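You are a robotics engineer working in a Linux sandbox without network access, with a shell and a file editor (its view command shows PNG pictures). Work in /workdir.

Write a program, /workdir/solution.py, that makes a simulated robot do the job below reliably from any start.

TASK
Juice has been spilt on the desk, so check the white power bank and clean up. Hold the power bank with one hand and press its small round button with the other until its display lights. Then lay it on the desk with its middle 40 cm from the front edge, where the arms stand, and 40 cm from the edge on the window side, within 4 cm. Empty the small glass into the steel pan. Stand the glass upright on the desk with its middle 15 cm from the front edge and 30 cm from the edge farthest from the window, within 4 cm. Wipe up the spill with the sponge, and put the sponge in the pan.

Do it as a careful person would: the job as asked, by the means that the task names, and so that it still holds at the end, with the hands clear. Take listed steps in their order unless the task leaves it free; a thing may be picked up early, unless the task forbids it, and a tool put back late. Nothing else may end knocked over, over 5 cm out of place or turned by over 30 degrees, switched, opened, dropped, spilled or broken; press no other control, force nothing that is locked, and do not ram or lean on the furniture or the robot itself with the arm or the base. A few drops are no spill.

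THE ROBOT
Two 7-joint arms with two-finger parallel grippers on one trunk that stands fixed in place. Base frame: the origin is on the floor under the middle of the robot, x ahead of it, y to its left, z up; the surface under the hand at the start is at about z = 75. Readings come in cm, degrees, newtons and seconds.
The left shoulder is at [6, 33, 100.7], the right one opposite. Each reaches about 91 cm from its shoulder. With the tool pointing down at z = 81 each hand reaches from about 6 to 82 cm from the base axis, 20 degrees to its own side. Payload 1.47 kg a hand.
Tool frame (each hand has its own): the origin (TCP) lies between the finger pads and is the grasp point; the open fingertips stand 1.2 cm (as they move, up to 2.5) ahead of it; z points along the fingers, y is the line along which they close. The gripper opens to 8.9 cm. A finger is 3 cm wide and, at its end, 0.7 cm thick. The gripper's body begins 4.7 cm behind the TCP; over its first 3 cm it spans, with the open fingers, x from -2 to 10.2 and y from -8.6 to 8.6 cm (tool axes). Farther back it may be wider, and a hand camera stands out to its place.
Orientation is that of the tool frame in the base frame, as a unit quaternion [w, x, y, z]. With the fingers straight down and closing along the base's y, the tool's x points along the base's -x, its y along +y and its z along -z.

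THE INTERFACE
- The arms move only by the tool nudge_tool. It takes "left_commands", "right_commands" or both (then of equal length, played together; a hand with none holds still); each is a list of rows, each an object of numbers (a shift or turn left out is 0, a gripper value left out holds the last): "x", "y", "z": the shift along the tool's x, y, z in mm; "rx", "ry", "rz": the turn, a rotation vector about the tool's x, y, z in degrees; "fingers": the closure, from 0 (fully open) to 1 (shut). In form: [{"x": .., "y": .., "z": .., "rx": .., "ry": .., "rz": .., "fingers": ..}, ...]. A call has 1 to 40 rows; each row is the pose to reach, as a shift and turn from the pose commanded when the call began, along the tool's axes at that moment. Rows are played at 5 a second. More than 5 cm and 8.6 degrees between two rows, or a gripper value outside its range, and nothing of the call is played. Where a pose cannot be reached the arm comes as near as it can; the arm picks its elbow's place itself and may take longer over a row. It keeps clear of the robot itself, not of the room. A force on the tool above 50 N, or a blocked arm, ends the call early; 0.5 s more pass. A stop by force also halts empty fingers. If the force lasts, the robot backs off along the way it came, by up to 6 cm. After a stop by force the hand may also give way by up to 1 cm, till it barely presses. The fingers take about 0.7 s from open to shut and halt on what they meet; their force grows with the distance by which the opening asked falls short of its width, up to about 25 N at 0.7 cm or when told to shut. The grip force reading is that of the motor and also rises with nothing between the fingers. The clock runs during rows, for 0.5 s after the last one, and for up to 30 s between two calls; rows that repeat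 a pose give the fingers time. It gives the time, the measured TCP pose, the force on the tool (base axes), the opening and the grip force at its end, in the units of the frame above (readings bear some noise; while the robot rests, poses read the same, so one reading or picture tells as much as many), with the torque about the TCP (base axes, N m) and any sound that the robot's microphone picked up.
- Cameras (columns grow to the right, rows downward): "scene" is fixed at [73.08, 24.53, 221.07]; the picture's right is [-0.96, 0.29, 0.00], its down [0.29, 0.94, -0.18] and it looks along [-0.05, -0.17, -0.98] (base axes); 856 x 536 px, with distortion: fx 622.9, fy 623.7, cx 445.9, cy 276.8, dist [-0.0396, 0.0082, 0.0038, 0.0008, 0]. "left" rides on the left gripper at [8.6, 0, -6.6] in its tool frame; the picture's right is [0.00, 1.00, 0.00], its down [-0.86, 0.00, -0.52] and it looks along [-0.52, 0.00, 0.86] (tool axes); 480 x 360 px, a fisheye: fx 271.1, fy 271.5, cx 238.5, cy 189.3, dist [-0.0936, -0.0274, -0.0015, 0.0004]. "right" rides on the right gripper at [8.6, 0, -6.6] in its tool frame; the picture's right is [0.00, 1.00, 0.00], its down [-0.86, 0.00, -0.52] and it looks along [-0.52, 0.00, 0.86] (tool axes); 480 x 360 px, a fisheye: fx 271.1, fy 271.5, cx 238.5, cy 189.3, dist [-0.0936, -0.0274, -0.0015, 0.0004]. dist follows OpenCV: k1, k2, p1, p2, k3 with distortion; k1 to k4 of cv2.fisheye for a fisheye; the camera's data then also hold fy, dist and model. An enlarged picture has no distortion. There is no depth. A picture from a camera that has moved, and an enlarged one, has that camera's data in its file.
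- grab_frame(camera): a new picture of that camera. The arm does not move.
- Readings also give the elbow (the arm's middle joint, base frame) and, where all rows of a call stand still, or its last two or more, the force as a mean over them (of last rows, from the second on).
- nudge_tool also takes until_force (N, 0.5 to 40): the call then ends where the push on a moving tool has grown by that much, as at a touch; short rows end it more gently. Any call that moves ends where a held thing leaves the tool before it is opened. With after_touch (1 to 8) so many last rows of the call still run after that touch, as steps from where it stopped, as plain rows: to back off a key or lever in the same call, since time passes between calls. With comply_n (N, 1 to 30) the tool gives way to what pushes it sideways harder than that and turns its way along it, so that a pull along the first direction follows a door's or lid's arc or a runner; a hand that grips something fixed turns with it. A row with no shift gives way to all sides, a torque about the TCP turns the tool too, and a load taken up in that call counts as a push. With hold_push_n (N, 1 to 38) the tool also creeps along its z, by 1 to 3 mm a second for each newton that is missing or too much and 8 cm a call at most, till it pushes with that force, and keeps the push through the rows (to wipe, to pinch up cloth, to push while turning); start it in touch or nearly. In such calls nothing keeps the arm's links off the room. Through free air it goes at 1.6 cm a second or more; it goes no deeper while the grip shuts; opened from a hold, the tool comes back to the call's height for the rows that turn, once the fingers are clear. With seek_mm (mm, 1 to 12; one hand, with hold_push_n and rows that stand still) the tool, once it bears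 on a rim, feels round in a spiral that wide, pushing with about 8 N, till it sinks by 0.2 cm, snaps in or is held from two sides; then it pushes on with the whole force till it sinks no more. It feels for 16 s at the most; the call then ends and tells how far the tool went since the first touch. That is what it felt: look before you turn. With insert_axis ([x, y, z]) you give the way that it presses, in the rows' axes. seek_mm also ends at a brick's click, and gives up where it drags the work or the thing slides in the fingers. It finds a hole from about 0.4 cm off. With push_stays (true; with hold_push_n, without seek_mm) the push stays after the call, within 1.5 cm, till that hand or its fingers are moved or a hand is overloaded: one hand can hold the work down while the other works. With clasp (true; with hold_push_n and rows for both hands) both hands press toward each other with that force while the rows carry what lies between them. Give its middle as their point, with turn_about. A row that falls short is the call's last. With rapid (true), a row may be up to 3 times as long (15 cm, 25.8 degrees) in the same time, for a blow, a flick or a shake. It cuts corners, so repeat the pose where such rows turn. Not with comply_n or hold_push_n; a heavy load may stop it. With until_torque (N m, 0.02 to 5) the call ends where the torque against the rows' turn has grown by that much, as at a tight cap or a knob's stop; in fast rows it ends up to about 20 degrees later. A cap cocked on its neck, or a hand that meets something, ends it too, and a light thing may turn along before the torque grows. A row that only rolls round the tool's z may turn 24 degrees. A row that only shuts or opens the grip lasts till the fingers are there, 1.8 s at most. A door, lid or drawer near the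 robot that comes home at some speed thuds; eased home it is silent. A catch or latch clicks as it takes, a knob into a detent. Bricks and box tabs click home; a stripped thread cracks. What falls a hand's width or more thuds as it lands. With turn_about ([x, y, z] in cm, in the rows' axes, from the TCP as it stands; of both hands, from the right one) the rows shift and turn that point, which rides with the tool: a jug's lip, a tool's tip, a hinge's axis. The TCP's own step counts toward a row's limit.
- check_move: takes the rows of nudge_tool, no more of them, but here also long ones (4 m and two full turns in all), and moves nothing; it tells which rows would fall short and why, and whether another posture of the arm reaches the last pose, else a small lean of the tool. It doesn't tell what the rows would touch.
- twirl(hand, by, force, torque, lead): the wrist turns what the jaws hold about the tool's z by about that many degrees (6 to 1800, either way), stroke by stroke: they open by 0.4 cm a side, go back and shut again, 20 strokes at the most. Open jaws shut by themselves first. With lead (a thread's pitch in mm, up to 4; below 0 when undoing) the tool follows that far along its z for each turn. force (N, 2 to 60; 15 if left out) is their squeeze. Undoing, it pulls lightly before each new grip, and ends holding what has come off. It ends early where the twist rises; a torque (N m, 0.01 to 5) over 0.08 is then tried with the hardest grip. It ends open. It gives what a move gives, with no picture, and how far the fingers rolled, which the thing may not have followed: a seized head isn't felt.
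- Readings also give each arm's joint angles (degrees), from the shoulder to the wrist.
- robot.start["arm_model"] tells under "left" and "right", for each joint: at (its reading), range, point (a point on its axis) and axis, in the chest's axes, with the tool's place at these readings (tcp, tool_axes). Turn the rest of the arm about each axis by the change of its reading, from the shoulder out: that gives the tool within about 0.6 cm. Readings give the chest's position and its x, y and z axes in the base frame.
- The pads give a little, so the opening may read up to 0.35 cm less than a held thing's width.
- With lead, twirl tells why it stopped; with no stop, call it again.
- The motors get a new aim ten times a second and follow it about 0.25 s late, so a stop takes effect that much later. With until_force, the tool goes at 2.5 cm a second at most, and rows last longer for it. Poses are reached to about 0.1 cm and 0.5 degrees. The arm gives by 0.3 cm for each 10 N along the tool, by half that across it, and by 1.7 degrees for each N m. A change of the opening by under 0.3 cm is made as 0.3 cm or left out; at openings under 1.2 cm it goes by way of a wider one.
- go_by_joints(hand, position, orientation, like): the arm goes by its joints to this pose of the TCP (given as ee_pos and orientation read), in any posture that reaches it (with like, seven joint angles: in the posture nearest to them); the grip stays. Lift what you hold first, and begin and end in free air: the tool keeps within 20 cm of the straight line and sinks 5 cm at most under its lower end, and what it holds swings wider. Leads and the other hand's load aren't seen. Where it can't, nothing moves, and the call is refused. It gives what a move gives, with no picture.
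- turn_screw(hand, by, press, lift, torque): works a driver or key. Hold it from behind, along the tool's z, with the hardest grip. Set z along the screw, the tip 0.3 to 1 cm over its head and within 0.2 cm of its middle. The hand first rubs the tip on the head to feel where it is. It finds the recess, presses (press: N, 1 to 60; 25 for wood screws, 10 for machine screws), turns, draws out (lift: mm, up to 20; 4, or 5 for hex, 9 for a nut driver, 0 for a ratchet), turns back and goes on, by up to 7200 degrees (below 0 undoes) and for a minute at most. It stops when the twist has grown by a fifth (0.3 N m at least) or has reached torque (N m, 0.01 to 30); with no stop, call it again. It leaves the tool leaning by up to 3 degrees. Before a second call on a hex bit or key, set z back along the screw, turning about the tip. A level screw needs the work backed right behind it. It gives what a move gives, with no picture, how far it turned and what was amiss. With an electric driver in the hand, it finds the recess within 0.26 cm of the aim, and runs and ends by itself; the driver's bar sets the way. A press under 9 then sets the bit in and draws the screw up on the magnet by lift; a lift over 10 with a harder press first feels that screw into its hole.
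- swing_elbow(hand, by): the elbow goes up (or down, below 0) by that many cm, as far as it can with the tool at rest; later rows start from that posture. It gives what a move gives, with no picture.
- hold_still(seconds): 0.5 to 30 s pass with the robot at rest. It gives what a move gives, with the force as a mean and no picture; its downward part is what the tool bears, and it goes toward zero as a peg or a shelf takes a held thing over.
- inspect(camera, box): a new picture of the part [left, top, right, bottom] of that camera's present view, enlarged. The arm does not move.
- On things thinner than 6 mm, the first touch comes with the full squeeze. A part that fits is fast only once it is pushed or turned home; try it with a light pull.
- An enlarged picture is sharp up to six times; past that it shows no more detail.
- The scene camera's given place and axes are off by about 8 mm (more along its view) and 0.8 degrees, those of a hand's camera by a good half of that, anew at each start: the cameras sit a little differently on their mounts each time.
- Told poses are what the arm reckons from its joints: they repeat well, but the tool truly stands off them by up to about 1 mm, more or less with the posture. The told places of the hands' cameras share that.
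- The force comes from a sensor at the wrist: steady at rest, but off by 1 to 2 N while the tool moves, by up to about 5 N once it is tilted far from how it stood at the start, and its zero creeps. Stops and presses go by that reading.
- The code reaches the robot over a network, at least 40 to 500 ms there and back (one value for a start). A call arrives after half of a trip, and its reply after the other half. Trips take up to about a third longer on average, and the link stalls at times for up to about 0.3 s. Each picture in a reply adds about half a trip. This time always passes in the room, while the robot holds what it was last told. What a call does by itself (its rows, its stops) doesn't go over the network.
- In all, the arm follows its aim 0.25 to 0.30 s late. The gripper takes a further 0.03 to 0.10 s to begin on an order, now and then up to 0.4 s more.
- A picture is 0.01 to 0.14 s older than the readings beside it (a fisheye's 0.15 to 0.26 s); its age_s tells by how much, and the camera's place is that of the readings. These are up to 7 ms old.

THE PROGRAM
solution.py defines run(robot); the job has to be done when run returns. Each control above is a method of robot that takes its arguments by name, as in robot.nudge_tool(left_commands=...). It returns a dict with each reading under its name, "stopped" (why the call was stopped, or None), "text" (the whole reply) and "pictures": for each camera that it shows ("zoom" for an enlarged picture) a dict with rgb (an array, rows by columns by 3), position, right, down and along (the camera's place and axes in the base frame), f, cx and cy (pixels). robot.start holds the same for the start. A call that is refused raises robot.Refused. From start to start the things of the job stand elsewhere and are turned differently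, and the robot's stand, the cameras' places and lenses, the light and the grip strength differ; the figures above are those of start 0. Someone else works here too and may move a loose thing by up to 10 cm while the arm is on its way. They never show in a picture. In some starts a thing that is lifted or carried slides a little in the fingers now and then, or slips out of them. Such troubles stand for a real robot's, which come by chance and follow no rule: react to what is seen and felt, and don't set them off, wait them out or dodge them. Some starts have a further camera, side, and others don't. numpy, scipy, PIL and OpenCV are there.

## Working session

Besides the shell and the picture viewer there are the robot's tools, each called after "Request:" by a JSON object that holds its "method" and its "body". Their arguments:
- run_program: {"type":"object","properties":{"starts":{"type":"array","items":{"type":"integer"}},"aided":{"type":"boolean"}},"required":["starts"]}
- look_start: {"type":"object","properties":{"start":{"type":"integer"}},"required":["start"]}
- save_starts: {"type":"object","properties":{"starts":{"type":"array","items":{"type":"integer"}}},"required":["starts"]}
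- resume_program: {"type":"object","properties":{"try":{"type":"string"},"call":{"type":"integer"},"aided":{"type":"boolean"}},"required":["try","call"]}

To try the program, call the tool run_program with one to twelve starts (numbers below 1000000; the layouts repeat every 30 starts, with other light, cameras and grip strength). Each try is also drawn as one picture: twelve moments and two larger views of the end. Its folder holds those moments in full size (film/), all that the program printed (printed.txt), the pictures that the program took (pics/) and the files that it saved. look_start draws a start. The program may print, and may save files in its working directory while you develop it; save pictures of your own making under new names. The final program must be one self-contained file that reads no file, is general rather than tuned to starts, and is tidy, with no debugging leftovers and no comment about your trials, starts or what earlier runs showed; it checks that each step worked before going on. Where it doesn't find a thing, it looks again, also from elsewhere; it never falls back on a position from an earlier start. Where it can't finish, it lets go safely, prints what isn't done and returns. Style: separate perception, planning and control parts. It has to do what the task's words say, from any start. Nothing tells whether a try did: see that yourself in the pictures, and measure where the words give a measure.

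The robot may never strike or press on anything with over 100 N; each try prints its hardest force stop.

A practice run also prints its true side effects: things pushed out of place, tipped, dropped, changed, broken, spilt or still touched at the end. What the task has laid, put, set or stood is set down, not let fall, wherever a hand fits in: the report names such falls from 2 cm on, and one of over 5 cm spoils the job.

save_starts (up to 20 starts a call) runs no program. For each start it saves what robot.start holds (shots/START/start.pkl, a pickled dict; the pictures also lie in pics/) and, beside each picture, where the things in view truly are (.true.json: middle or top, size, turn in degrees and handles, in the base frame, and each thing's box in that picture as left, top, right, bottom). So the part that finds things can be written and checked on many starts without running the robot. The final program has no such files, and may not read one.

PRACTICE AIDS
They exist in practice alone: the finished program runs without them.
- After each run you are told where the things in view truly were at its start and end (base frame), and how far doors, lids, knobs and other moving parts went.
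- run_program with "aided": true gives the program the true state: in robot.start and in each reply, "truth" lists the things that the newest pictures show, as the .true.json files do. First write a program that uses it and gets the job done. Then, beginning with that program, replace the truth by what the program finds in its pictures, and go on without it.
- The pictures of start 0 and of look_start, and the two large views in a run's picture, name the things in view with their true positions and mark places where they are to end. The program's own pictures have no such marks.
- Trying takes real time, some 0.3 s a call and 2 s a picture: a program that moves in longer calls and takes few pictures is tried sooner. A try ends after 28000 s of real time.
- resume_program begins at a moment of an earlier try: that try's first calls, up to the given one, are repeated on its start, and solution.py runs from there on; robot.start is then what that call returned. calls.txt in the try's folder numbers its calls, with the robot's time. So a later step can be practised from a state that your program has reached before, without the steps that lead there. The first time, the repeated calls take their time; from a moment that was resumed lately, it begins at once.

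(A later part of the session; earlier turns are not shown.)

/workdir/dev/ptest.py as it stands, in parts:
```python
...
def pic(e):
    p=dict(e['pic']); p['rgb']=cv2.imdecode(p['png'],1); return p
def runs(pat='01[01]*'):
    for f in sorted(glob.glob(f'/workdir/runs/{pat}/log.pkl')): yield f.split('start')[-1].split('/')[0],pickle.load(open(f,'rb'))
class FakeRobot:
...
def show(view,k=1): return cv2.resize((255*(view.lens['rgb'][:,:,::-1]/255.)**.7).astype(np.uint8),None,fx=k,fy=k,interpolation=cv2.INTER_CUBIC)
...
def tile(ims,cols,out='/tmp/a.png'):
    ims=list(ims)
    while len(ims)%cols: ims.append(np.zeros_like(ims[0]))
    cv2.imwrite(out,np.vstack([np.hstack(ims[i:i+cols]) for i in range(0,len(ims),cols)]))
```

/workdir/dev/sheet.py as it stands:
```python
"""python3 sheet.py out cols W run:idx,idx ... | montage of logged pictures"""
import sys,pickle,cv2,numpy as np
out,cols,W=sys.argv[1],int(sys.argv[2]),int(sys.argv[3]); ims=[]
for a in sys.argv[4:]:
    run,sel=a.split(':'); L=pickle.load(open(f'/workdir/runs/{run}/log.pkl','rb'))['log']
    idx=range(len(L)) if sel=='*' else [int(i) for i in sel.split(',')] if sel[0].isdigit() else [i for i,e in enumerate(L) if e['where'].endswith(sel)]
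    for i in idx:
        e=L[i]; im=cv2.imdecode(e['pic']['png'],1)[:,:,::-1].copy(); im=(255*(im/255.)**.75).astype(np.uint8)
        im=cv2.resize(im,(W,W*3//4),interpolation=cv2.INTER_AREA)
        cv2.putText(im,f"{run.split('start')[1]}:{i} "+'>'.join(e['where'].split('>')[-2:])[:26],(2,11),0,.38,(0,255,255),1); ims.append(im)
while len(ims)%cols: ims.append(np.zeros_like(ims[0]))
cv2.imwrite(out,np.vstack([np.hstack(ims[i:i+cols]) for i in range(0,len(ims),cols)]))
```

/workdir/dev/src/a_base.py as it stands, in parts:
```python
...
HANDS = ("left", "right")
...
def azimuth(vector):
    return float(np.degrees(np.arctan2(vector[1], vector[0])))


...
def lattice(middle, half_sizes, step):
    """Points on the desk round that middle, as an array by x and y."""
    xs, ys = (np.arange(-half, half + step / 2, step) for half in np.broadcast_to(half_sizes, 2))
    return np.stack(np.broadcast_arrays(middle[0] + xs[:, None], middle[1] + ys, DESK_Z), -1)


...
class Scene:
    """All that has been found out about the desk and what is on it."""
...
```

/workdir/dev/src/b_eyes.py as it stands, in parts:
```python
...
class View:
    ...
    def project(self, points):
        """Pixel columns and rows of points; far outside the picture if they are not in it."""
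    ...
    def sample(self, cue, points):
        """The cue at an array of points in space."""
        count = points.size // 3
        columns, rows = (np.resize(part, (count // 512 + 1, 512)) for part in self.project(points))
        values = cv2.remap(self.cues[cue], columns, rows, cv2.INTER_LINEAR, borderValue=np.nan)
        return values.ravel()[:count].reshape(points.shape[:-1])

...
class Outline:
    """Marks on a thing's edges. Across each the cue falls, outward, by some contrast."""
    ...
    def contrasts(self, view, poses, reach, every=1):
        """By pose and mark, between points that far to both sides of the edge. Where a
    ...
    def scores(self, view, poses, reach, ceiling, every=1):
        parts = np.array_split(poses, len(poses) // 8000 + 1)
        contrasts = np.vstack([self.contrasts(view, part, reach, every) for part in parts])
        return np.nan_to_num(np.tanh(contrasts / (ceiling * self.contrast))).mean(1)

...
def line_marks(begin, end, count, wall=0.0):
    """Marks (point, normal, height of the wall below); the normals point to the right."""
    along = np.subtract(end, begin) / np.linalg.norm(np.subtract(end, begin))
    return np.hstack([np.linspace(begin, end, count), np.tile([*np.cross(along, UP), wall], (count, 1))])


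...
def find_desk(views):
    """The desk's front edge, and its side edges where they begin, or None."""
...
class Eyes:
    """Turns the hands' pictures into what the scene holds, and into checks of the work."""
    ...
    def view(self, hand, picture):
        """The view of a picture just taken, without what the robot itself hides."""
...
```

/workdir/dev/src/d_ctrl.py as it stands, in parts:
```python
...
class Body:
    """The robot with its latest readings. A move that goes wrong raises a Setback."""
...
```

View /workdir/runs/012_start5/film.png

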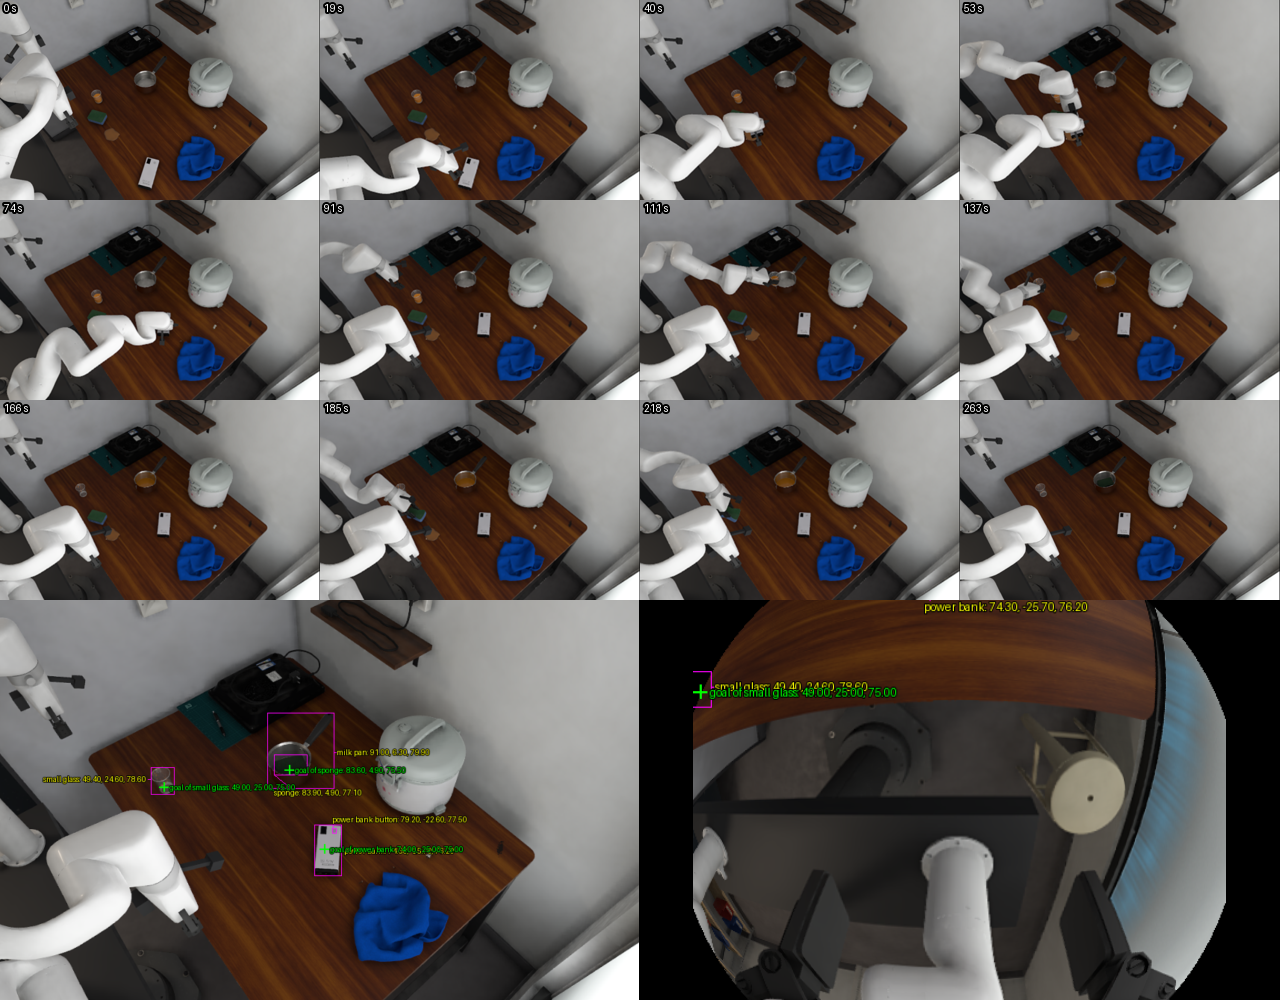

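```bash
cd /workdir/dev; python3 sheet.py /tmp/s1.png 7 272 '012_start5:*'
```

```text
(no output)
```

View /tmp/s1.png

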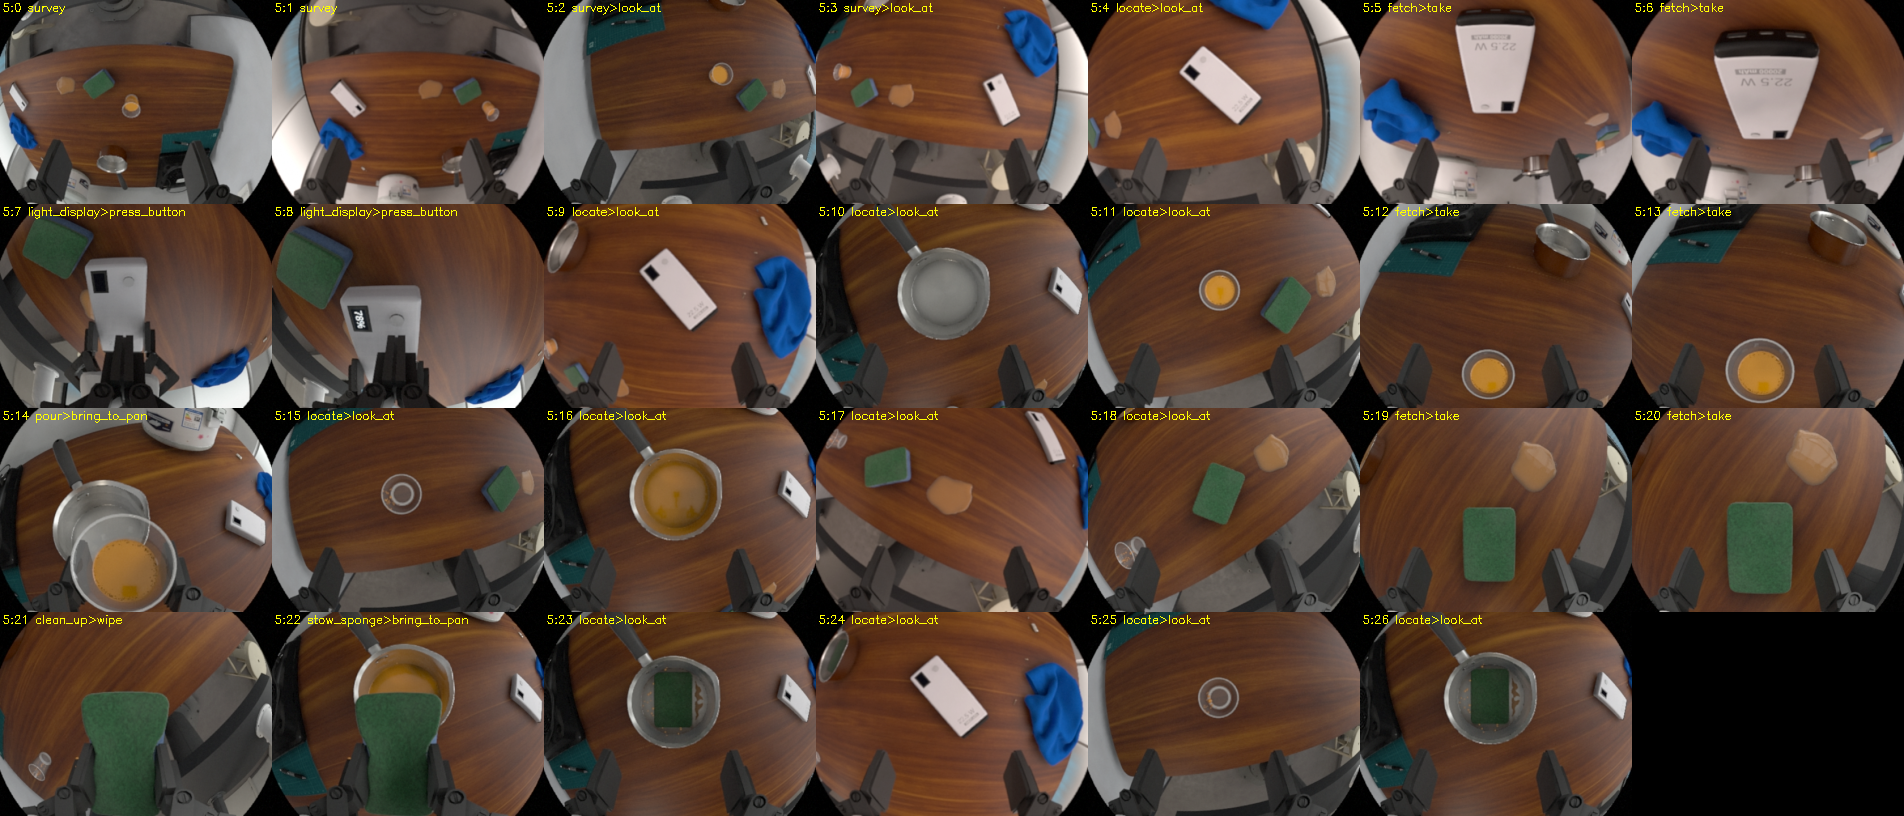

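Request:
{"method": "run_program", "body": {"starts": [8,9,10,11,14,15,18,19,20,22,24,25], "aided": true}}

```text
start 8: the program ran to its end; ended at 261 s after 130 calls; force stops 0; side effects: none; picture: runs/013_start8/film.png
truly, at the start (base frame, cm): power bank middle [47.0, -35.7, 76.2], turned 16.0 degrees; repair desk top [77.2, 5.0, 75.0], turned -90.0 degrees; small glass middle [50.7, 53.1, 78.6], turned -112.0 degrees; milk pan middle [69.1, 19.6, 79.9], turned -52.0 degrees; sponge middle [42.5, 21.3, 76.6]; spare pan top [64.7, 25.7, 75.5], turned -52.0 degrees
truly, at the end (base frame, cm): power bank middle [74.7, -15.2, 76.2], turned -135.0 degrees; power bank button middle [79.7, -12.2, 77.5], slid to -0.0 (shut 0.0, open 0.1); repair desk top [77.2, 5.0, 75.0], turned -90.0 degrees; small glass middle [50.1, 34.7, 78.6], turned -171.0 degrees; milk pan middle [69.1, 19.6, 79.9], turned -52.0 degrees; sponge middle [64.8, 25.7, 77.1]; spare pan top [64.7, 25.7, 75.5], turned -52.0 degrees
truly, parts that move: power bank button slides from 0 (shut) to 1 (open) mm: -0 at the start, -0 to 0.3 on the way, -0 at the end; lid latch turns from 0 (shut) to 60 (open) degrees: -0 at the start, -0 to -0 on the way, -0 at the end; cook lever slides from 0 (shut) to 12 (open) mm: -0 at the start, -0 to -0 on the way, -0 at the end; rice cooker lid turns from 0 (shut) to 93 (open) degrees: -0 at the start, -0 to -0 on the way, -0 at the end; pen button slides from 0 (shut) to 5 (open) mm: -0 at the start, -0 to -0 on the way, -0 at the end
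The job is done.
sim time 260.4 calls 130 pics 27

start 9: the program ran to its end; ended at 345 s after 177 calls; force stops 0; side effects: none; picture: runs/013_start9/film.png
truly, at the start (base frame, cm): power bank middle [56.8, -28.6, 76.2], turned 87.0 degrees; repair desk top [77.2, 0.0, 75.0], turned -90.0 degrees; small glass middle [62.0, 30.4, 78.6], turned 97.0 degrees; milk pan middle [72.4, 14.2, 79.9], turned -168.0 degrees; sponge middle [66.3, -3.6, 76.6]; spare pan top [79.8, 15.4, 75.5], turned -168.0 degrees
truly, at the end (base frame, cm): power bank middle [74.9, -20.2, 76.2], turned -105.0 degrees; power bank button middle [77.7, -15.1, 77.5], slid to -0.0 (shut 0.0, open 0.1); repair desk top [77.2, 0.0, 75.0], turned -90.0 degrees; small glass middle [49.8, 29.5, 78.6], turned 97.0 degrees; milk pan middle [72.4, 14.2, 79.9], turned -168.0 degrees; sponge middle [79.6, 15.5, 77.1]; spare pan top [79.8, 15.4, 75.5], turned -168.0 degrees
truly, parts that move: power bank button slides from 0 (shut) to 1 (open) mm: -0 at the start, -0 to 0.3 on the way, -0 at the end; lid latch turns from 0 (shut) to 60 (open) degrees: -0 at the start, -0 to -0 on the way, -0 at the end; rice cooker lid turns from 0 (shut) to 93 (open) degrees: -0 at the start, -0 to -0 on the way, -0 at the end; cook lever slides from 0 (shut) to 12 (open) mm: -0 at the start, -0 to -0 on the way, -0 at the end; pen button slides from 0 (shut) to 5 (open) mm: -0 at the start, -0 to -0 on the way, -0 at the end
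Setback: the right hand was stopped: stopped in row 5 (right hand): the held thing left the tool; the commanded pose is now the measured one.
Setback: the right hand was stopped: stopped in row 8 (right hand): the held thing left the tool; the commanded pose is now the measured one.
Setback: the right hand was stopped: stopped in row 5 (right hand): the held thing left the tool; the commanded pose is now the measured one.
The job is done.
sim time 344.8 calls 177 pics 38

start 10: the program ran to its end; ended at 266 s after 127 calls; force stops 0; side effects: none; picture: runs/013_start10/film.png
truly, at the start (base frame, cm): power bank middle [48.0, -39.2, 76.2], turned -127.0 degrees; repair desk top [77.2, 0.0, 75.0], turned -90.0 degrees; small glass middle [52.5, 14.0, 78.6], turned 1.0 degrees; milk pan middle [77.4, 11.0, 79.9], turned -92.0 degrees; sponge middle [47.0, 5.2, 76.6]; spare pan top [78.0, 18.5, 75.5], turned -92.0 degrees
truly, at the end (base frame, cm): power bank middle [73.9, -20.1, 76.2], turned -136.0 degrees; power bank button middle [78.9, -17.2, 77.5], slid to -0.0 (shut 0.0, open 0.1); repair desk top [77.2, 0.0, 75.0], turned -90.0 degrees; small glass middle [49.6, 29.7, 78.6], turned 15.0 degrees; milk pan middle [77.4, 11.0, 79.9], turned -92.0 degrees; sponge middle [77.9, 18.4, 77.1]; spare pan top [78.0, 18.5, 75.5], turned -92.0 degrees
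truly, parts that move: power bank button slides from 0 (shut) to 1 (open) mm: -0 at the start, -0 to 0.4 on the way, -0 at the end; lid latch turns from 0 (shut) to 60 (open) degrees: -0 at the start, -0 to -0 on the way, -0 at the end; rice cooker lid turns from 0 (shut) to 93 (open) degrees: -0 at the start, -0 to -0 on the way, -0 at the end; cook lever slides from 0 (shut) to 12 (open) mm: -0 at the start, -0 to -0 on the way, -0 at the end; pen button slides from 0 (shut) to 5 (open) mm: -0 at the start, -0 to -0 on the way, -0 at the end
The job is done.
sim time 265.5 calls 127 pics 27

start 11: the program ran to its end; ended at 258 s after 131 calls; force stops 0; side effects: none; picture: runs/013_start11/film.png
truly, at the start (base frame, cm): power bank middle [42.7, -31.7, 76.2], turned 68.0 degrees; repair desk top [77.2, 0.0, 75.0], turned -90.0 degrees; small glass middle [43.7, 21.1, 78.6], turned -69.0 degrees; milk pan middle [64.7, 6.6, 79.9], turned 91.0 degrees; sponge middle [45.5, 6.8, 76.6]; spare pan top [64.5, -0.9, 75.5], turned 91.0 degrees
truly, at the end (base frame, cm): power bank middle [74.1, -21.0, 76.2], turned -133.0 degrees; power bank button middle [79.0, -17.8, 77.5], slid to -0.0 (shut 0.0, open 0.1); repair desk top [77.2, 0.0, 75.0], turned -90.0 degrees; small glass middle [49.8, 29.7, 78.6], turned -54.0 degrees; milk pan middle [64.7, 6.6, 79.9], turned 91.0 degrees; sponge middle [64.6, -0.8, 77.1]; spare pan top [64.5, -0.9, 75.5], turned 91.0 degrees
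truly, parts that move: power bank button slides from 0 (shut) to 1 (open) mm: -0 at the start, -0 to 0.3 on the way, -0 at the end; lid latch turns from 0 (shut) to 60 (open) degrees: -0 at the start, -0 to -0 on the way, -0 at the end; cook lever slides from 0 (shut) to 12 (open) mm: -0 at the start, -0 to -0 on the way, -0 at the end; rice cooker lid turns from 0 (shut) to 93 (open) degrees: -0 at the start, -0 to -0 on the way, -0 at the end; pen button slides from 0 (shut) to 5 (open) mm: -0 at the start, -0 to -0 on the way, -0 at the end
The job is done.
sim time 257.6 calls 131 pics 27

start 14: the program ran to its end; ended at 277 s after 129 calls; force stops 0; side effects: none; picture: runs/013_start14/film.png
truly, at the start (base frame, cm): power bank middle [41.6, -46.7, 76.2], turned -168.0 degrees; power bank button middle [47.5, -46.9, 77.5], slid to -0.0 (shut 0.0, open 0.1); repair desk top [72.2, 0.0, 75.0], turned -90.0 degrees; small glass middle [68.9, 18.6, 78.6], turned -75.0 degrees; milk pan middle [84.2, 2.8, 79.9], turned 2.0 degrees; sponge middle [35.2, 17.6, 76.6]; spare pan top [76.7, 2.9, 75.5], turned 2.0 degrees
truly, at the end (base frame, cm): power bank middle [69.5, -20.8, 76.2], turned -150.0 degrees; power bank button middle [75.1, -19.2, 77.5], slid to -0.0 (shut 0.0, open 0.1); repair desk top [72.2, 0.0, 75.0], turned -90.0 degrees; small glass middle [44.7, 29.9, 78.6], turned 141.0 degrees; milk pan middle [84.2, 2.8, 79.9], turned 2.0 degrees; sponge middle [76.7, 2.9, 77.1]; spare pan top [76.7, 2.9, 75.5], turned 2.0 degrees
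truly, parts that move: power bank button slides from 0 (shut) to 1 (open) mm: -0 at the start, -0 to 0.6 on the way, -0 at the end; lid latch turns from 0 (shut) to 60 (open) degrees: -0 at the start, -0 to -0 on the way, -0 at the end; cook lever slides from 0 (shut) to 12 (open) mm: -0 at the start, -0 to -0 on the way, -0 at the end; rice cooker lid turns from 0 (shut) to 93 (open) degrees: -0 at the start, -0 to -0 on the way, -0 at the end; pen button slides from 0 (shut) to 5 (open) mm: -0 at the start, -0 to -0 on the way, -0 at the end
The job is done.
sim time 277.0 calls 129 pics 27

start 15: the program ran to its end; ended at 314 s after 143 calls; force stops 0; side effects: none; picture: runs/013_start15/film.png
truly, at the start (base frame, cm): power bank middle [34.3, -38.3, 76.2], turned 65.0 degrees; power bank button middle [30.7, -42.8, 77.5], slid to -0.0 (shut 0.0, open 0.1); repair desk top [72.2, 0.0, 75.0], turned -90.0 degrees; small glass middle [51.8, 40.5, 78.6], turned 147.0 degrees; milk pan middle [81.9, 12.7, 79.9], turned 105.0 degrees; sponge middle [33.3, 18.4, 76.6]; spare pan top [83.5, 5.4, 75.5], turned 105.0 degrees
truly, at the end (base frame, cm): power bank middle [69.9, -20.4, 76.2], turned -135.0 degrees; power bank button middle [74.8, -17.3, 77.5], slid to -0.0 (shut 0.0, open 0.1); repair desk top [72.2, 0.0, 75.0], turned -90.0 degrees; small glass middle [45.0, 29.6, 78.6], turned 132.0 degrees; milk pan middle [81.7, 12.7, 79.9], turned 104.0 degrees; sponge middle [83.3, 5.4, 77.1]; spare pan top [83.2, 5.4, 75.5], turned 104.0 degrees
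truly, parts that move: power bank button slides from 0 (shut) to 1 (open) mm: -0 at the start, -0 to 0.1 on the way, -0 at the end; lid latch turns from 0 (shut) to 60 (open) degrees: -0 at the start, -0 to -0 on the way, -0 at the end; cook lever slides from 0 (shut) to 12 (open) mm: -0 at the start, -0 to -0 on the way, -0 at the end; rice cooker lid turns from 0 (shut) to 93 (open) degrees: -0 at the start, -0 to -0 on the way, -0 at the end; pen button slides from 0 (shut) to 5 (open) mm: -0 at the start, -0 to -0 on the way, -0 at the end
The job is done.
sim time 313.6 calls 143 pics 27

start 18: the program ran to its end; ended at 128 s after 80 calls; force stops 0; side effects: sponge was laid on the spill, not wiped over it; picture: runs/013_start18/film.png
truly, at the start (base frame, cm): power bank middle [39.2, -28.7, 76.2], turned -5.0 degrees; power bank button middle [33.7, -26.8, 77.5], slid to -0.0 (shut 0.0, open 0.1); repair desk top [67.2, -10.0, 75.0], turned -90.0 degrees; small glass middle [48.5, 18.7, 78.6], turned 91.0 degrees; milk pan middle [86.6, 0.8, 79.9], turned -29.0 degrees; sponge middle [56.2, -8.9, 76.6]; spare pan top [80.2, 4.8, 75.5], turned -29.0 degrees
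truly, at the end (base frame, cm): power bank middle [39.2, -28.7, 76.2], turned -5.0 degrees; power bank button middle [33.7, -26.8, 77.5], slid to -0.0 (shut 0.0, open 0.1); repair desk top [67.2, -10.0, 75.0], turned -90.0 degrees; small glass middle [48.5, 18.7, 78.6], turned 91.0 degrees; milk pan middle [86.6, 0.8, 79.9], turned -29.0 degrees; sponge middle [56.2, -8.9, 76.6]; spare pan top [80.2, 4.8, 75.5], turned -29.0 degrees
truly, parts that move: power bank button slides from 0 (shut) to 1 (open) mm: -0 at the start, -0 to -0 on the way, -0 at the end; lid latch turns from 0 (shut) to 60 (open) degrees: -0 at the start, -0 to -0 on the way, -0 at the end; rice cooker lid turns from 0 (shut) to 93 (open) degrees: -0 at the start, -0 to -0 on the way, -0 at the end; cook lever slides from 0 (shut) to 12 (open) mm: -0 at the start, -0 to -0 on the way, -0 at the end
Setback: the desk's edges were not found.
Setback: the desk's edges were not found.
Setback: the desk's edges were not found.
Not done: checking the power bank and laying it down; emptying the glass and standing it; wiping up and putting the sponge in the pan.
sim time 128.1 calls 80 pics 30

start 19: the program ran to its end; ended at 303 s after 128 calls; force stops 0; side effects: none; picture: runs/013_start19/film.png
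truly, at the start (base frame, cm): power bank middle [48.9, -37.5, 76.2], turned -67.0 degrees; repair desk top [72.2, 0.0, 75.0], turned -90.0 degrees; small glass middle [44.1, 44.1, 78.6], turned 42.0 degrees; milk pan middle [76.6, 10.8, 79.9], turned -72.0 degrees; sponge middle [56.1, 3.9, 76.6]; spare pan top [74.6, 18.0, 75.5], turned -72.0 degrees
truly, at the end (base frame, cm): power bank middle [69.7, -20.0, 76.2], turned -120.0 degrees; power bank button middle [73.8, -15.8, 77.5], slid to -0.0 (shut 0.0, open 0.1); repair desk top [72.2, 0.0, 75.0], turned -90.0 degrees; small glass middle [44.7, 29.9, 78.6], turned 12.0 degrees; milk pan middle [76.6, 10.8, 79.9], turned -72.0 degrees; sponge middle [74.7, 18.1, 77.1]; spare pan top [74.6, 18.0, 75.5], turned -72.0 degrees
truly, parts that move: power bank button slides from 0 (shut) to 1 (open) mm: -0 at the start, -0 to 0.5 on the way, -0 at the end; lid latch turns from 0 (shut) to 60 (open) degrees: -0 at the start, -0 to -0 on the way, -0 at the end; cook lever slides from 0 (shut) to 12 (open) mm: -0 at the start, -0 to -0 on the way, -0 at the end; rice cooker lid turns from 0 (shut) to 93 (open) degrees: -0 at the start, -0 to -0 on the way, -0 at the end; pen button slides from 0 (shut) to 5 (open) mm: -0 at the start, -0 to -0 on the way, -0 at the end
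The job is done.
sim time 302.8 calls 128 pics 27

start 20: the program ran to its end; ended at 296 s after 167 calls; force stops 0; side effects: none; picture: runs/013_start20/film.png
truly, at the start (base frame, cm): power bank middle [63.6, -15.2, 76.2], turned -28.0 degrees; repair desk top [77.2, -5.0, 75.0], turned -90.0 degrees; small glass middle [38.8, 33.6, 78.6], turned -171.0 degrees; milk pan middle [65.4, 7.2, 79.9], turned 7.0 degrees; sponge middle [40.2, -0.2, 76.6]; spare pan top [57.9, 6.6, 75.5], turned 7.0 degrees
truly, at the end (base frame, cm): power bank middle [74.4, -24.9, 76.2], turned -121.0 degrees; power bank button middle [78.5, -20.8, 77.5], slid to -0.0 (shut 0.0, open 0.1); repair desk top [77.2, -5.0, 75.0], turned -90.0 degrees; small glass middle [49.4, 25.0, 78.6], turned 114.0 degrees; milk pan middle [65.4, 7.2, 79.9], turned 7.0 degrees; sponge middle [58.0, 6.6, 77.1]; spare pan top [57.9, 6.6, 75.5], turned 7.0 degrees
truly, parts that move: lid latch turns from 0 (shut) to 60 (open) degrees: -0 at the start, -0 to -0 on the way, -0 at the end; power bank button slides from 0 (shut) to 1 (open) mm: -0 at the start, -0 to 0.5 on the way, -0 at the end; cook lever slides from 0 (shut) to 12 (open) mm: -0 at the start, -0 to -0 on the way, -0 at the end; rice cooker lid turns from 0 (shut) to 93 (open) degrees: -0 at the start, -0 to -0 on the way, -0 at the end; pen button slides from 0 (shut) to 5 (open) mm: -0 at the start, -0 to -0 on the way, -0 at the end
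Setback: found no way to reach the pan.
The job is done.
sim time 296.3 calls 167 pics 34

start 22: the program ran to its end; ended at 274 s after 143 calls; force stops 0; side effects: none; picture: runs/013_start22/film.png
truly, at the start (base frame, cm): power bank middle [41.0, -25.1, 76.2], turned -69.0 degrees; power bank button middle [40.3, -19.3, 77.5], slid to -0.0 (shut 0.0, open 0.1); repair desk top [77.2, 0.0, 75.0], turned -90.0 degrees; small glass middle [49.3, 27.0, 78.6], turned 59.0 degrees; milk pan middle [67.1, 8.0, 79.9], turned -99.0 degrees; sponge middle [38.0, -8.3, 76.6]; spare pan top [68.6, 15.4, 75.5], turned -99.0 degrees
truly, at the end (base frame, cm): power bank middle [74.4, -20.3, 76.2], turned -119.0 degrees; power bank button middle [78.4, -16.1, 77.5], slid to -0.0 (shut 0.0, open 0.1); repair desk top [77.2, 0.0, 75.0], turned -90.0 degrees; small glass middle [49.9, 29.9, 78.6], turned 55.0 degrees; milk pan middle [67.1, 8.0, 79.9], turned -99.0 degrees; sponge middle [68.6, 15.5, 77.1]; spare pan top [68.6, 15.4, 75.5], turned -99.0 degrees
truly, parts that move: power bank button slides from 0 (shut) to 1 (open) mm: -0 at the start, -0 to 0.5 on the way, -0 at the end; lid latch turns from 0 (shut) to 60 (open) degrees: -0 at the start, -0 to -0 on the way, -0 at the end; cook lever slides from 0 (shut) to 12 (open) mm: -0 at the start, -0 to -0 on the way, -0 at the end; rice cooker lid turns from 0 (shut) to 93 (open) degrees: -0 at the start, -0 to -0 on the way, -0 at the end; pen button slides from 0 (shut) to 5 (open) mm: -0 at the start, -0 to -0 on the way, -0 at the end
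Setback: the right hand was stopped: stopped in row 5 (right hand): the held thing left the tool; the commanded pose is now the measured one.
The job is done.
sim time 273.6 calls 143 pics 30

start 24: the program ran to its end; ended at 127 s after 80 calls; force stops 0; side effects: sponge was laid on the spill, not wiped over it; picture: runs/013_start24/film.png
truly, at the start (base frame, cm): power bank middle [47.7, -33.8, 76.2], turned 6.0 degrees; repair desk top [77.2, 0.0, 75.0], turned -90.0 degrees; small glass middle [38.7, 29.8, 78.6], turned -128.0 degrees; milk pan middle [86.2, 10.6, 79.9], turned -71.0 degrees; sponge middle [62.9, 15.1, 76.6]; spare pan top [84.1, 17.8, 75.5], turned -71.0 degrees
truly, at the end (base frame, cm): power bank middle [47.7, -33.8, 76.2], turned 6.0 degrees; power bank button middle [42.0, -33.1, 77.5], slid to -0.0 (shut 0.0, open 0.1); repair desk top [77.2, 0.0, 75.0], turned -90.0 degrees; small glass middle [38.7, 29.8, 78.6], turned -128.0 degrees; milk pan middle [86.2, 10.6, 79.9], turned -71.0 degrees; sponge middle [62.9, 15.1, 76.6]; spare pan top [84.1, 17.8, 75.5], turned -71.0 degrees
truly, parts that move: lid latch turns from 0 (shut) to 60 (open) degrees: -0 at the start, -0 to -0 on the way, -0 at the end; power bank button slides from 0 (shut) to 1 (open) mm: -0 at the start, -0 to -0 on the way, -0 at the end
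Setback: the desk's edges were not found.
Setback: the desk's edges were not found.
Setback: the desk's edges were not found.
Not done: checking the power bank and laying it down; emptying the glass and standing it; wiping up and putting the sponge in the pan.
sim time 126.9 calls 80 pics 30

start 25: the program ran to its end; ended at 259 s after 128 calls; force stops 0; side effects: none; picture: runs/013_start25/film.png
truly, at the start (base frame, cm): power bank middle [42.3, -24.0, 76.2], turned -18.0 degrees; repair desk top [77.2, 0.0, 75.0], turned -90.0 degrees; small glass middle [55.7, 14.9, 78.6], turned -99.0 degrees; milk pan middle [87.5, 20.7, 79.9], turned 5.0 degrees; sponge middle [64.4, 4.2, 76.6]; spare pan top [80.0, 20.3, 75.5], turned 5.0 degrees
truly, at the end (base frame, cm): power bank middle [74.5, -20.3, 76.2], turned -135.0 degrees; power bank button middle [79.5, -17.3, 77.5], slid to -0.0 (shut 0.0, open 0.1); repair desk top [77.2, 0.0, 75.0], turned -90.0 degrees; small glass middle [49.7, 29.8, 78.6], turned -84.0 degrees; milk pan middle [87.5, 20.7, 79.9], turned 5.0 degrees; sponge middle [79.8, 20.2, 77.1]; spare pan top [80.0, 20.3, 75.5], turned 5.0 degrees
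truly, parts that move: power bank button slides from 0 (shut) to 1 (open) mm: -0 at the start, -0 to 0.4 on the way, -0 at the end; lid latch turns from 0 (shut) to 60 (open) degrees: -0 at the start, -0 to -0 on the way, -0 at the end; rice cooker lid turns from 0 (shut) to 93 (open) degrees: -0 at the start, -0 to -0 on the way, -0 at the end; cook lever slides from 0 (shut) to 12 (open) mm: -0 at the start, -0 to -0 on the way, -0 at the end; pen button slides from 0 (shut) to 5 (open) mm: -0 at the start, -0 to -0 on the way, -0 at the end
The job is done.
sim time 259.0 calls 128 pics 27
```

```bash
cd /workdir/dev; cat >> ptest.py <<'E'
def survey_views(D,n=4):
    b=Body(FakeRobot(D['start'])); sc=Scene(); ey=Eyes(b,sc); vs=[]
    if D['log'][0]['where']!='survey': vs=[ey.view(h,D['start']['pictures'][h]) for h in HANDS]
    for e in D['log']:
        if len(vs)>=n or not e['where'].startswith('survey'): break
        b.reading=e['reading']; vs.append(ey.view(e['cam'],pic(e)))
    return b,sc,ey,vs
E
cat > /tmp/t.py <<'E'
exec(open('ptest.py').read())
ims=[]
for s,D in runs('013*'):
    if s not in('18','24'): continue
    top=[t for t in D['start']['truth'] if t['name']=='repair desk'][0]['top']; b,sc,ey,vs=survey_views(D,10)
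    for i in (2,3):
        v=vs[i]; cells=lattice([top[0]-23.2,top[1]],[30,75],.3)[::-1,::-1]
        u,w=v.project(cells); im=cv2.remap(show(v),u,w,1)
        wm=cv2.applyColorMap(np.clip(np.nan_to_num(v.sample('warm',cells),nan=-1)*128+64,0,255).astype(np.uint8),cv2.COLORMAP_TURBO); ims+=[im,wm]
    f0=find_edge
    def fe(views,length,poses):
        edge=Outline("warm",0.12,[line_marks([0.0,-length/2,0.0],[0.0,length/2,0.0],40)])
        sc_=sum(edge.scores(view,poses,reach,4.0) for view in views for reach in (0.5,1.2,3.5)); best=poses[sc_.argmax()]
        c=np.vstack([edge.contrasts(view,best[None],1.2) for view in views]); print(s,top,best[:2,3],azimuth(best[:3,0]),np.isfinite(c).any(0).mean(),(c>.12).any(0).mean()); return best
    find_edge=fe; find_desk(vs[:4]); find_desk(vs); find_edge=f0
tile(ims,4)
E
python3 /tmp/t.py; grep -n -B12 -A6 "recover" ../runs/013_start20/trace.txt | head -40 | cut -c1-230
```

```text
18 [67.2, -10.0, 75.0] [24.5 -0. ] 180.0 1.0 1.0
18 [67.2, -10.0, 75.0] [ 42.5  -25.25] -90.0 1.0 0.65
18 [67.2, -10.0, 75.0] [42.5  49.75] 90.0 1.0 1.0
18 [67.2, -10.0, 75.0] [24.75 -0.  ] 180.0 1.0 1.0
18 [67.2, -10.0, 75.0] [ 42.75 -25.25] -90.0 1.0 0.725
18 [67.2, -10.0, 75.0] [42.75 49.5 ] 90.0 1.0 1.0
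24 [77.2, 0.0, 75.0] [34.75 -0.  ] 180.0 1.0 1.0
24 [77.2, 0.0, 75.0] [ 52.75 -30.5 ] -90.0 1.0 0.675
24 [77.2, 0.0, 75.0] [52.75 60.  ] 90.0 1.0 1.0
24 [77.2, 0.0, 75.0] [34.75 -0.  ] 180.0 1.0 1.0
24 [77.2, 0.0, 75.0] [ 52.75 -30.5 ] -90.0 1.0 0.7
24 [77.2, 0.0, 75.0] [52.75 60.  ] 90.0 1.0 1.0
65-66 empty_glass>fetch>take nudge l t 107.8 [39.12, 33.21, 84.93] F [0.1, 0.4, -0.1] gap 8.88 0.0 q [60, 34, -47, 115, -7, 89, 145] 
66-67 empty_glass>fetch>take nudge l t 110.5 [39.02, 33.28, 79.99] F [0.0, 0.1, 0.4] gap 8.88 0.0 q [57, 41, -43, 115, -4, 84, 145] 
67-68 empty_glass>fetch>take nudge l t 113.1 [39.03, 33.28, 80.01] F [0.5, 0.1, 0.1] gap 5.52 27.1 q [57, 41, -43, 115, -4, 84, 145] 
68-69 empty_glass>fetch>take nudge l t 114.8 [39.02, 33.31, 84.01] F [0.2, 0.2, -1.2] gap 5.52 27.5 q [59, 36, -46, 115, -7, 88, 145] 
69-70 empty_glass>pour>bring_to_pan>carry check left hand would fall short: row 12 (row 12: the arm is stretched; short by 0.6 cm and 247.0 degrees; another posture of the arm reaches the last pose)
70-71 empty_glass>pour>bring_to_pan>carry check left hand would fall short: row 13 (row 13: the arm is stretched; short by 0.7 cm and 260.0 degrees; another posture of the arm reaches the last pose)
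71-72 empty_glass>pour>bring_to_pan>carry check left hand would fall short: row 11 (row 11: the arm is stretched; short by 0.5 cm and 235.0 degrees; another posture of the arm reaches the last pose)
72-73 empty_glass>pour>bring_to_pan>carry check left hand would fall short: row 12 (row 12: the arm is stretched; short by 0.6 cm and 247.0 degrees; another posture of the arm reaches the last pose)
73-74 empty_glass>pour>bring_to_pan>carry check left hand would fall short: row 13 (row 13: the arm is stretched; short by 0.7 cm and 261.0 degrees; another posture of the arm reaches the last pose)
74-75 empty_glass>pour>bring_to_pan>carry check left hand would fall short: row 11 (row 11: the arm is stretched; short by 0.5 cm and 235.0 degrees; another posture of the arm reaches the last pose)
75-76 empty_glass>pour>bring_to_pan>carry check left hand would fall short: row 11 (row 11: the arm is stretched; short by 0.5 cm and 235.0 degrees; another posture of the arm reaches the last pose)
76-77 empty_glass>pour>bring_to_pan>carry check left hand would fall short: row 11 (row 11: the arm is stretched; short by 0.5 cm and 235.0 degrees; another posture of the arm reaches the last pose)
77:78 recover nudge l t 116.5 [38.99, 33.33, 84.97] F [0.2, 0.2, -1.4] gap 5.52 27.8 q [59, 34, -47, 115, -8, 90, 145] 
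78:80 recover>lay>carry nudge l t 119.1 [48.09, 32.57, 84.03] F [0.1, -0.1, -1.3] gap 5.52 27.0 q [68, 30, -45, 124, -36, 65, 136] 
79:81 recover>lay nudge l t 125.6 [47.99, 32.56, 80.02] F [-0.4, 0.0, 0.0] gap 5.52 27.7 q [66, 36, -44, 124, -33, 60, 138] stopped in row 29 (left hand): the force on the tool changed by as much as was asked; the 
80:82 recover>lay>let_go nudge l t 128.4 [47.99, 32.56, 80.02] F [-0.2, 0.0, -0.2] gap 8.83 0.1 q [66, 36, -44, 124, -33, 60, 138] 
81:83 recover>lay>let_go nudge l t 130.8 [47.92, 32.58, 89.04] F [0.0, 0.2, 0.1] gap 8.83 0.0 q [72, 22, -49, 124, -38, 71, 134] 
82:84 recover>park>travel go_by l t 133.0 [40.57, 33.26, 94.78] F [0.1, 0.3, 0.1] gap 8.83 0.0 q [36, -10, -25, 129, -19, 80, 67] 
83:85 recover>park>travel go_by l t 135.1 [32.94, 33.02, 107.95] F [0.2, 0.0, -0.1] gap 8.83 0.0 q [0, -41, 0, 133, 0, 88, 0] 
84-86 empty_glass>inspect>locate>look_at>travel go_by l t 137.2 [53.04, 8.92, 95.48] F [-0.1, 0.5, 0.0] gap 8.83 0.1 q [24, -2, 3, 129, 0, 29, 0] 
85-87 empty_glass>inspect>locate>look_at PIC left 17
86-88 empty_glass>fetch>locate>look_at>travel go_by l t 139.0 [42.57, 32.98, 95.55] F [0.0, -0.2, -0.2] gap 8.83 0.0 q [0, -36, 0, 159, 0, 34, 0] 
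87-89 empty_glass>fetch>locate>look_at PIC left 18
88-90 empty_glass>fetch>take>travel go_by l t 141.9 [42.65, 31.98, 89.77] F [-0.1, 0.2, -0.1] gap 8.83 0.0 q [12, -10, 1, 141, -25, 58, 71] 
89-91 empty_glass>fetch>take>travel go_by l t 144.1 [47.87, 32.67, 89.01] F [0.2, -0.3, 0.3] gap 8.83 0.0 q [26, 15, -1, 123, -50, 81, 142] 
--
148-155 clean_up>stow_sponge>let_go nudge l t 279.7 [57.65, 6.82, 80.49] F [-0.1, 0.3, -0.4] gap 7.85 0.1 q [35, 32, -10, 101, 7, 47, -4] 
149-156 clean_up>stow_sponge>let_go nudge l t 282.1 [57.59, 6.86, 89.49] F [-0.3, 0.1, -0.5] gap 7.85 0.1 q [35, 24, -10, 97, 5, 59, -3] 
150-157 clean_up>inspect>locate>look_at>travel go_by l t 283.9 [52.81, 9.23, 95.55] F [-0.1, 0.2, -0.3] gap 7.85 0.1 q [37, -2, -10, 130, -1, 29, 1] 
151-158 clean_up>inspect>locate>look_at PIC left 30
152-159 check_bank>settle>inspect>locate>park>travel go_by l t 286.1 [32.9, 32.97, 108.0] F [0.2, -0.2, -0.1] gap 7.85 0.1 q [0, -41, 0, 133, 0, 88, 0] 
153-160 check_bank>settle>inspect>locate>look_at>travel go_by r t 288.2 [68.92, -25.44, 95.51] F [1.0, 1.4, -0.4] gap 8.88 0.1 q [6, 17, 0, 105, 0, 35, 0] 
154-161 check_bank>settle>inspect>locate>look_at PIC right 31
155-162 empty_glass>settle>inspect>locate>park>travel go_by r t 290.4 [33.01, -32.99, 108.0] F [0.0, 0.2, -0.3] gap 8.88 0.1 q [0, -41, 0, 133, 0, 88, 0] 
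156-163 empty_glass>settle>inspect>locate>look_at>travel go_by l t 292.4 [43.96, 26.16, 95.54] F [-0.2, 0.1, -0.3] gap 7.85 0.0 q [10, -31, 1, 156, 1, 32, -1] 
157-164 empty_glass>settle>inspect>locate>look_at PIC left 32
158-165 clean_up>inspect>locate>look_at>travel go_by l t 294.1 [52.99, 9.11, 95.47] F [-0.1, 0.1, -0.2] gap 7.85 0.0 q [24, -2, 3, 130, 0, 30, 0] 
159-166 clean_up>inspect>locate>look_at PIC left 33
160:167 recover>park>travel go_by l t 296.3 [32.99, 32.98, 107.98] F [0.3, -0.4, -0.3] gap 7.85 0.1 q [0, -41, 0, 133, 0, 88, 0] 
```

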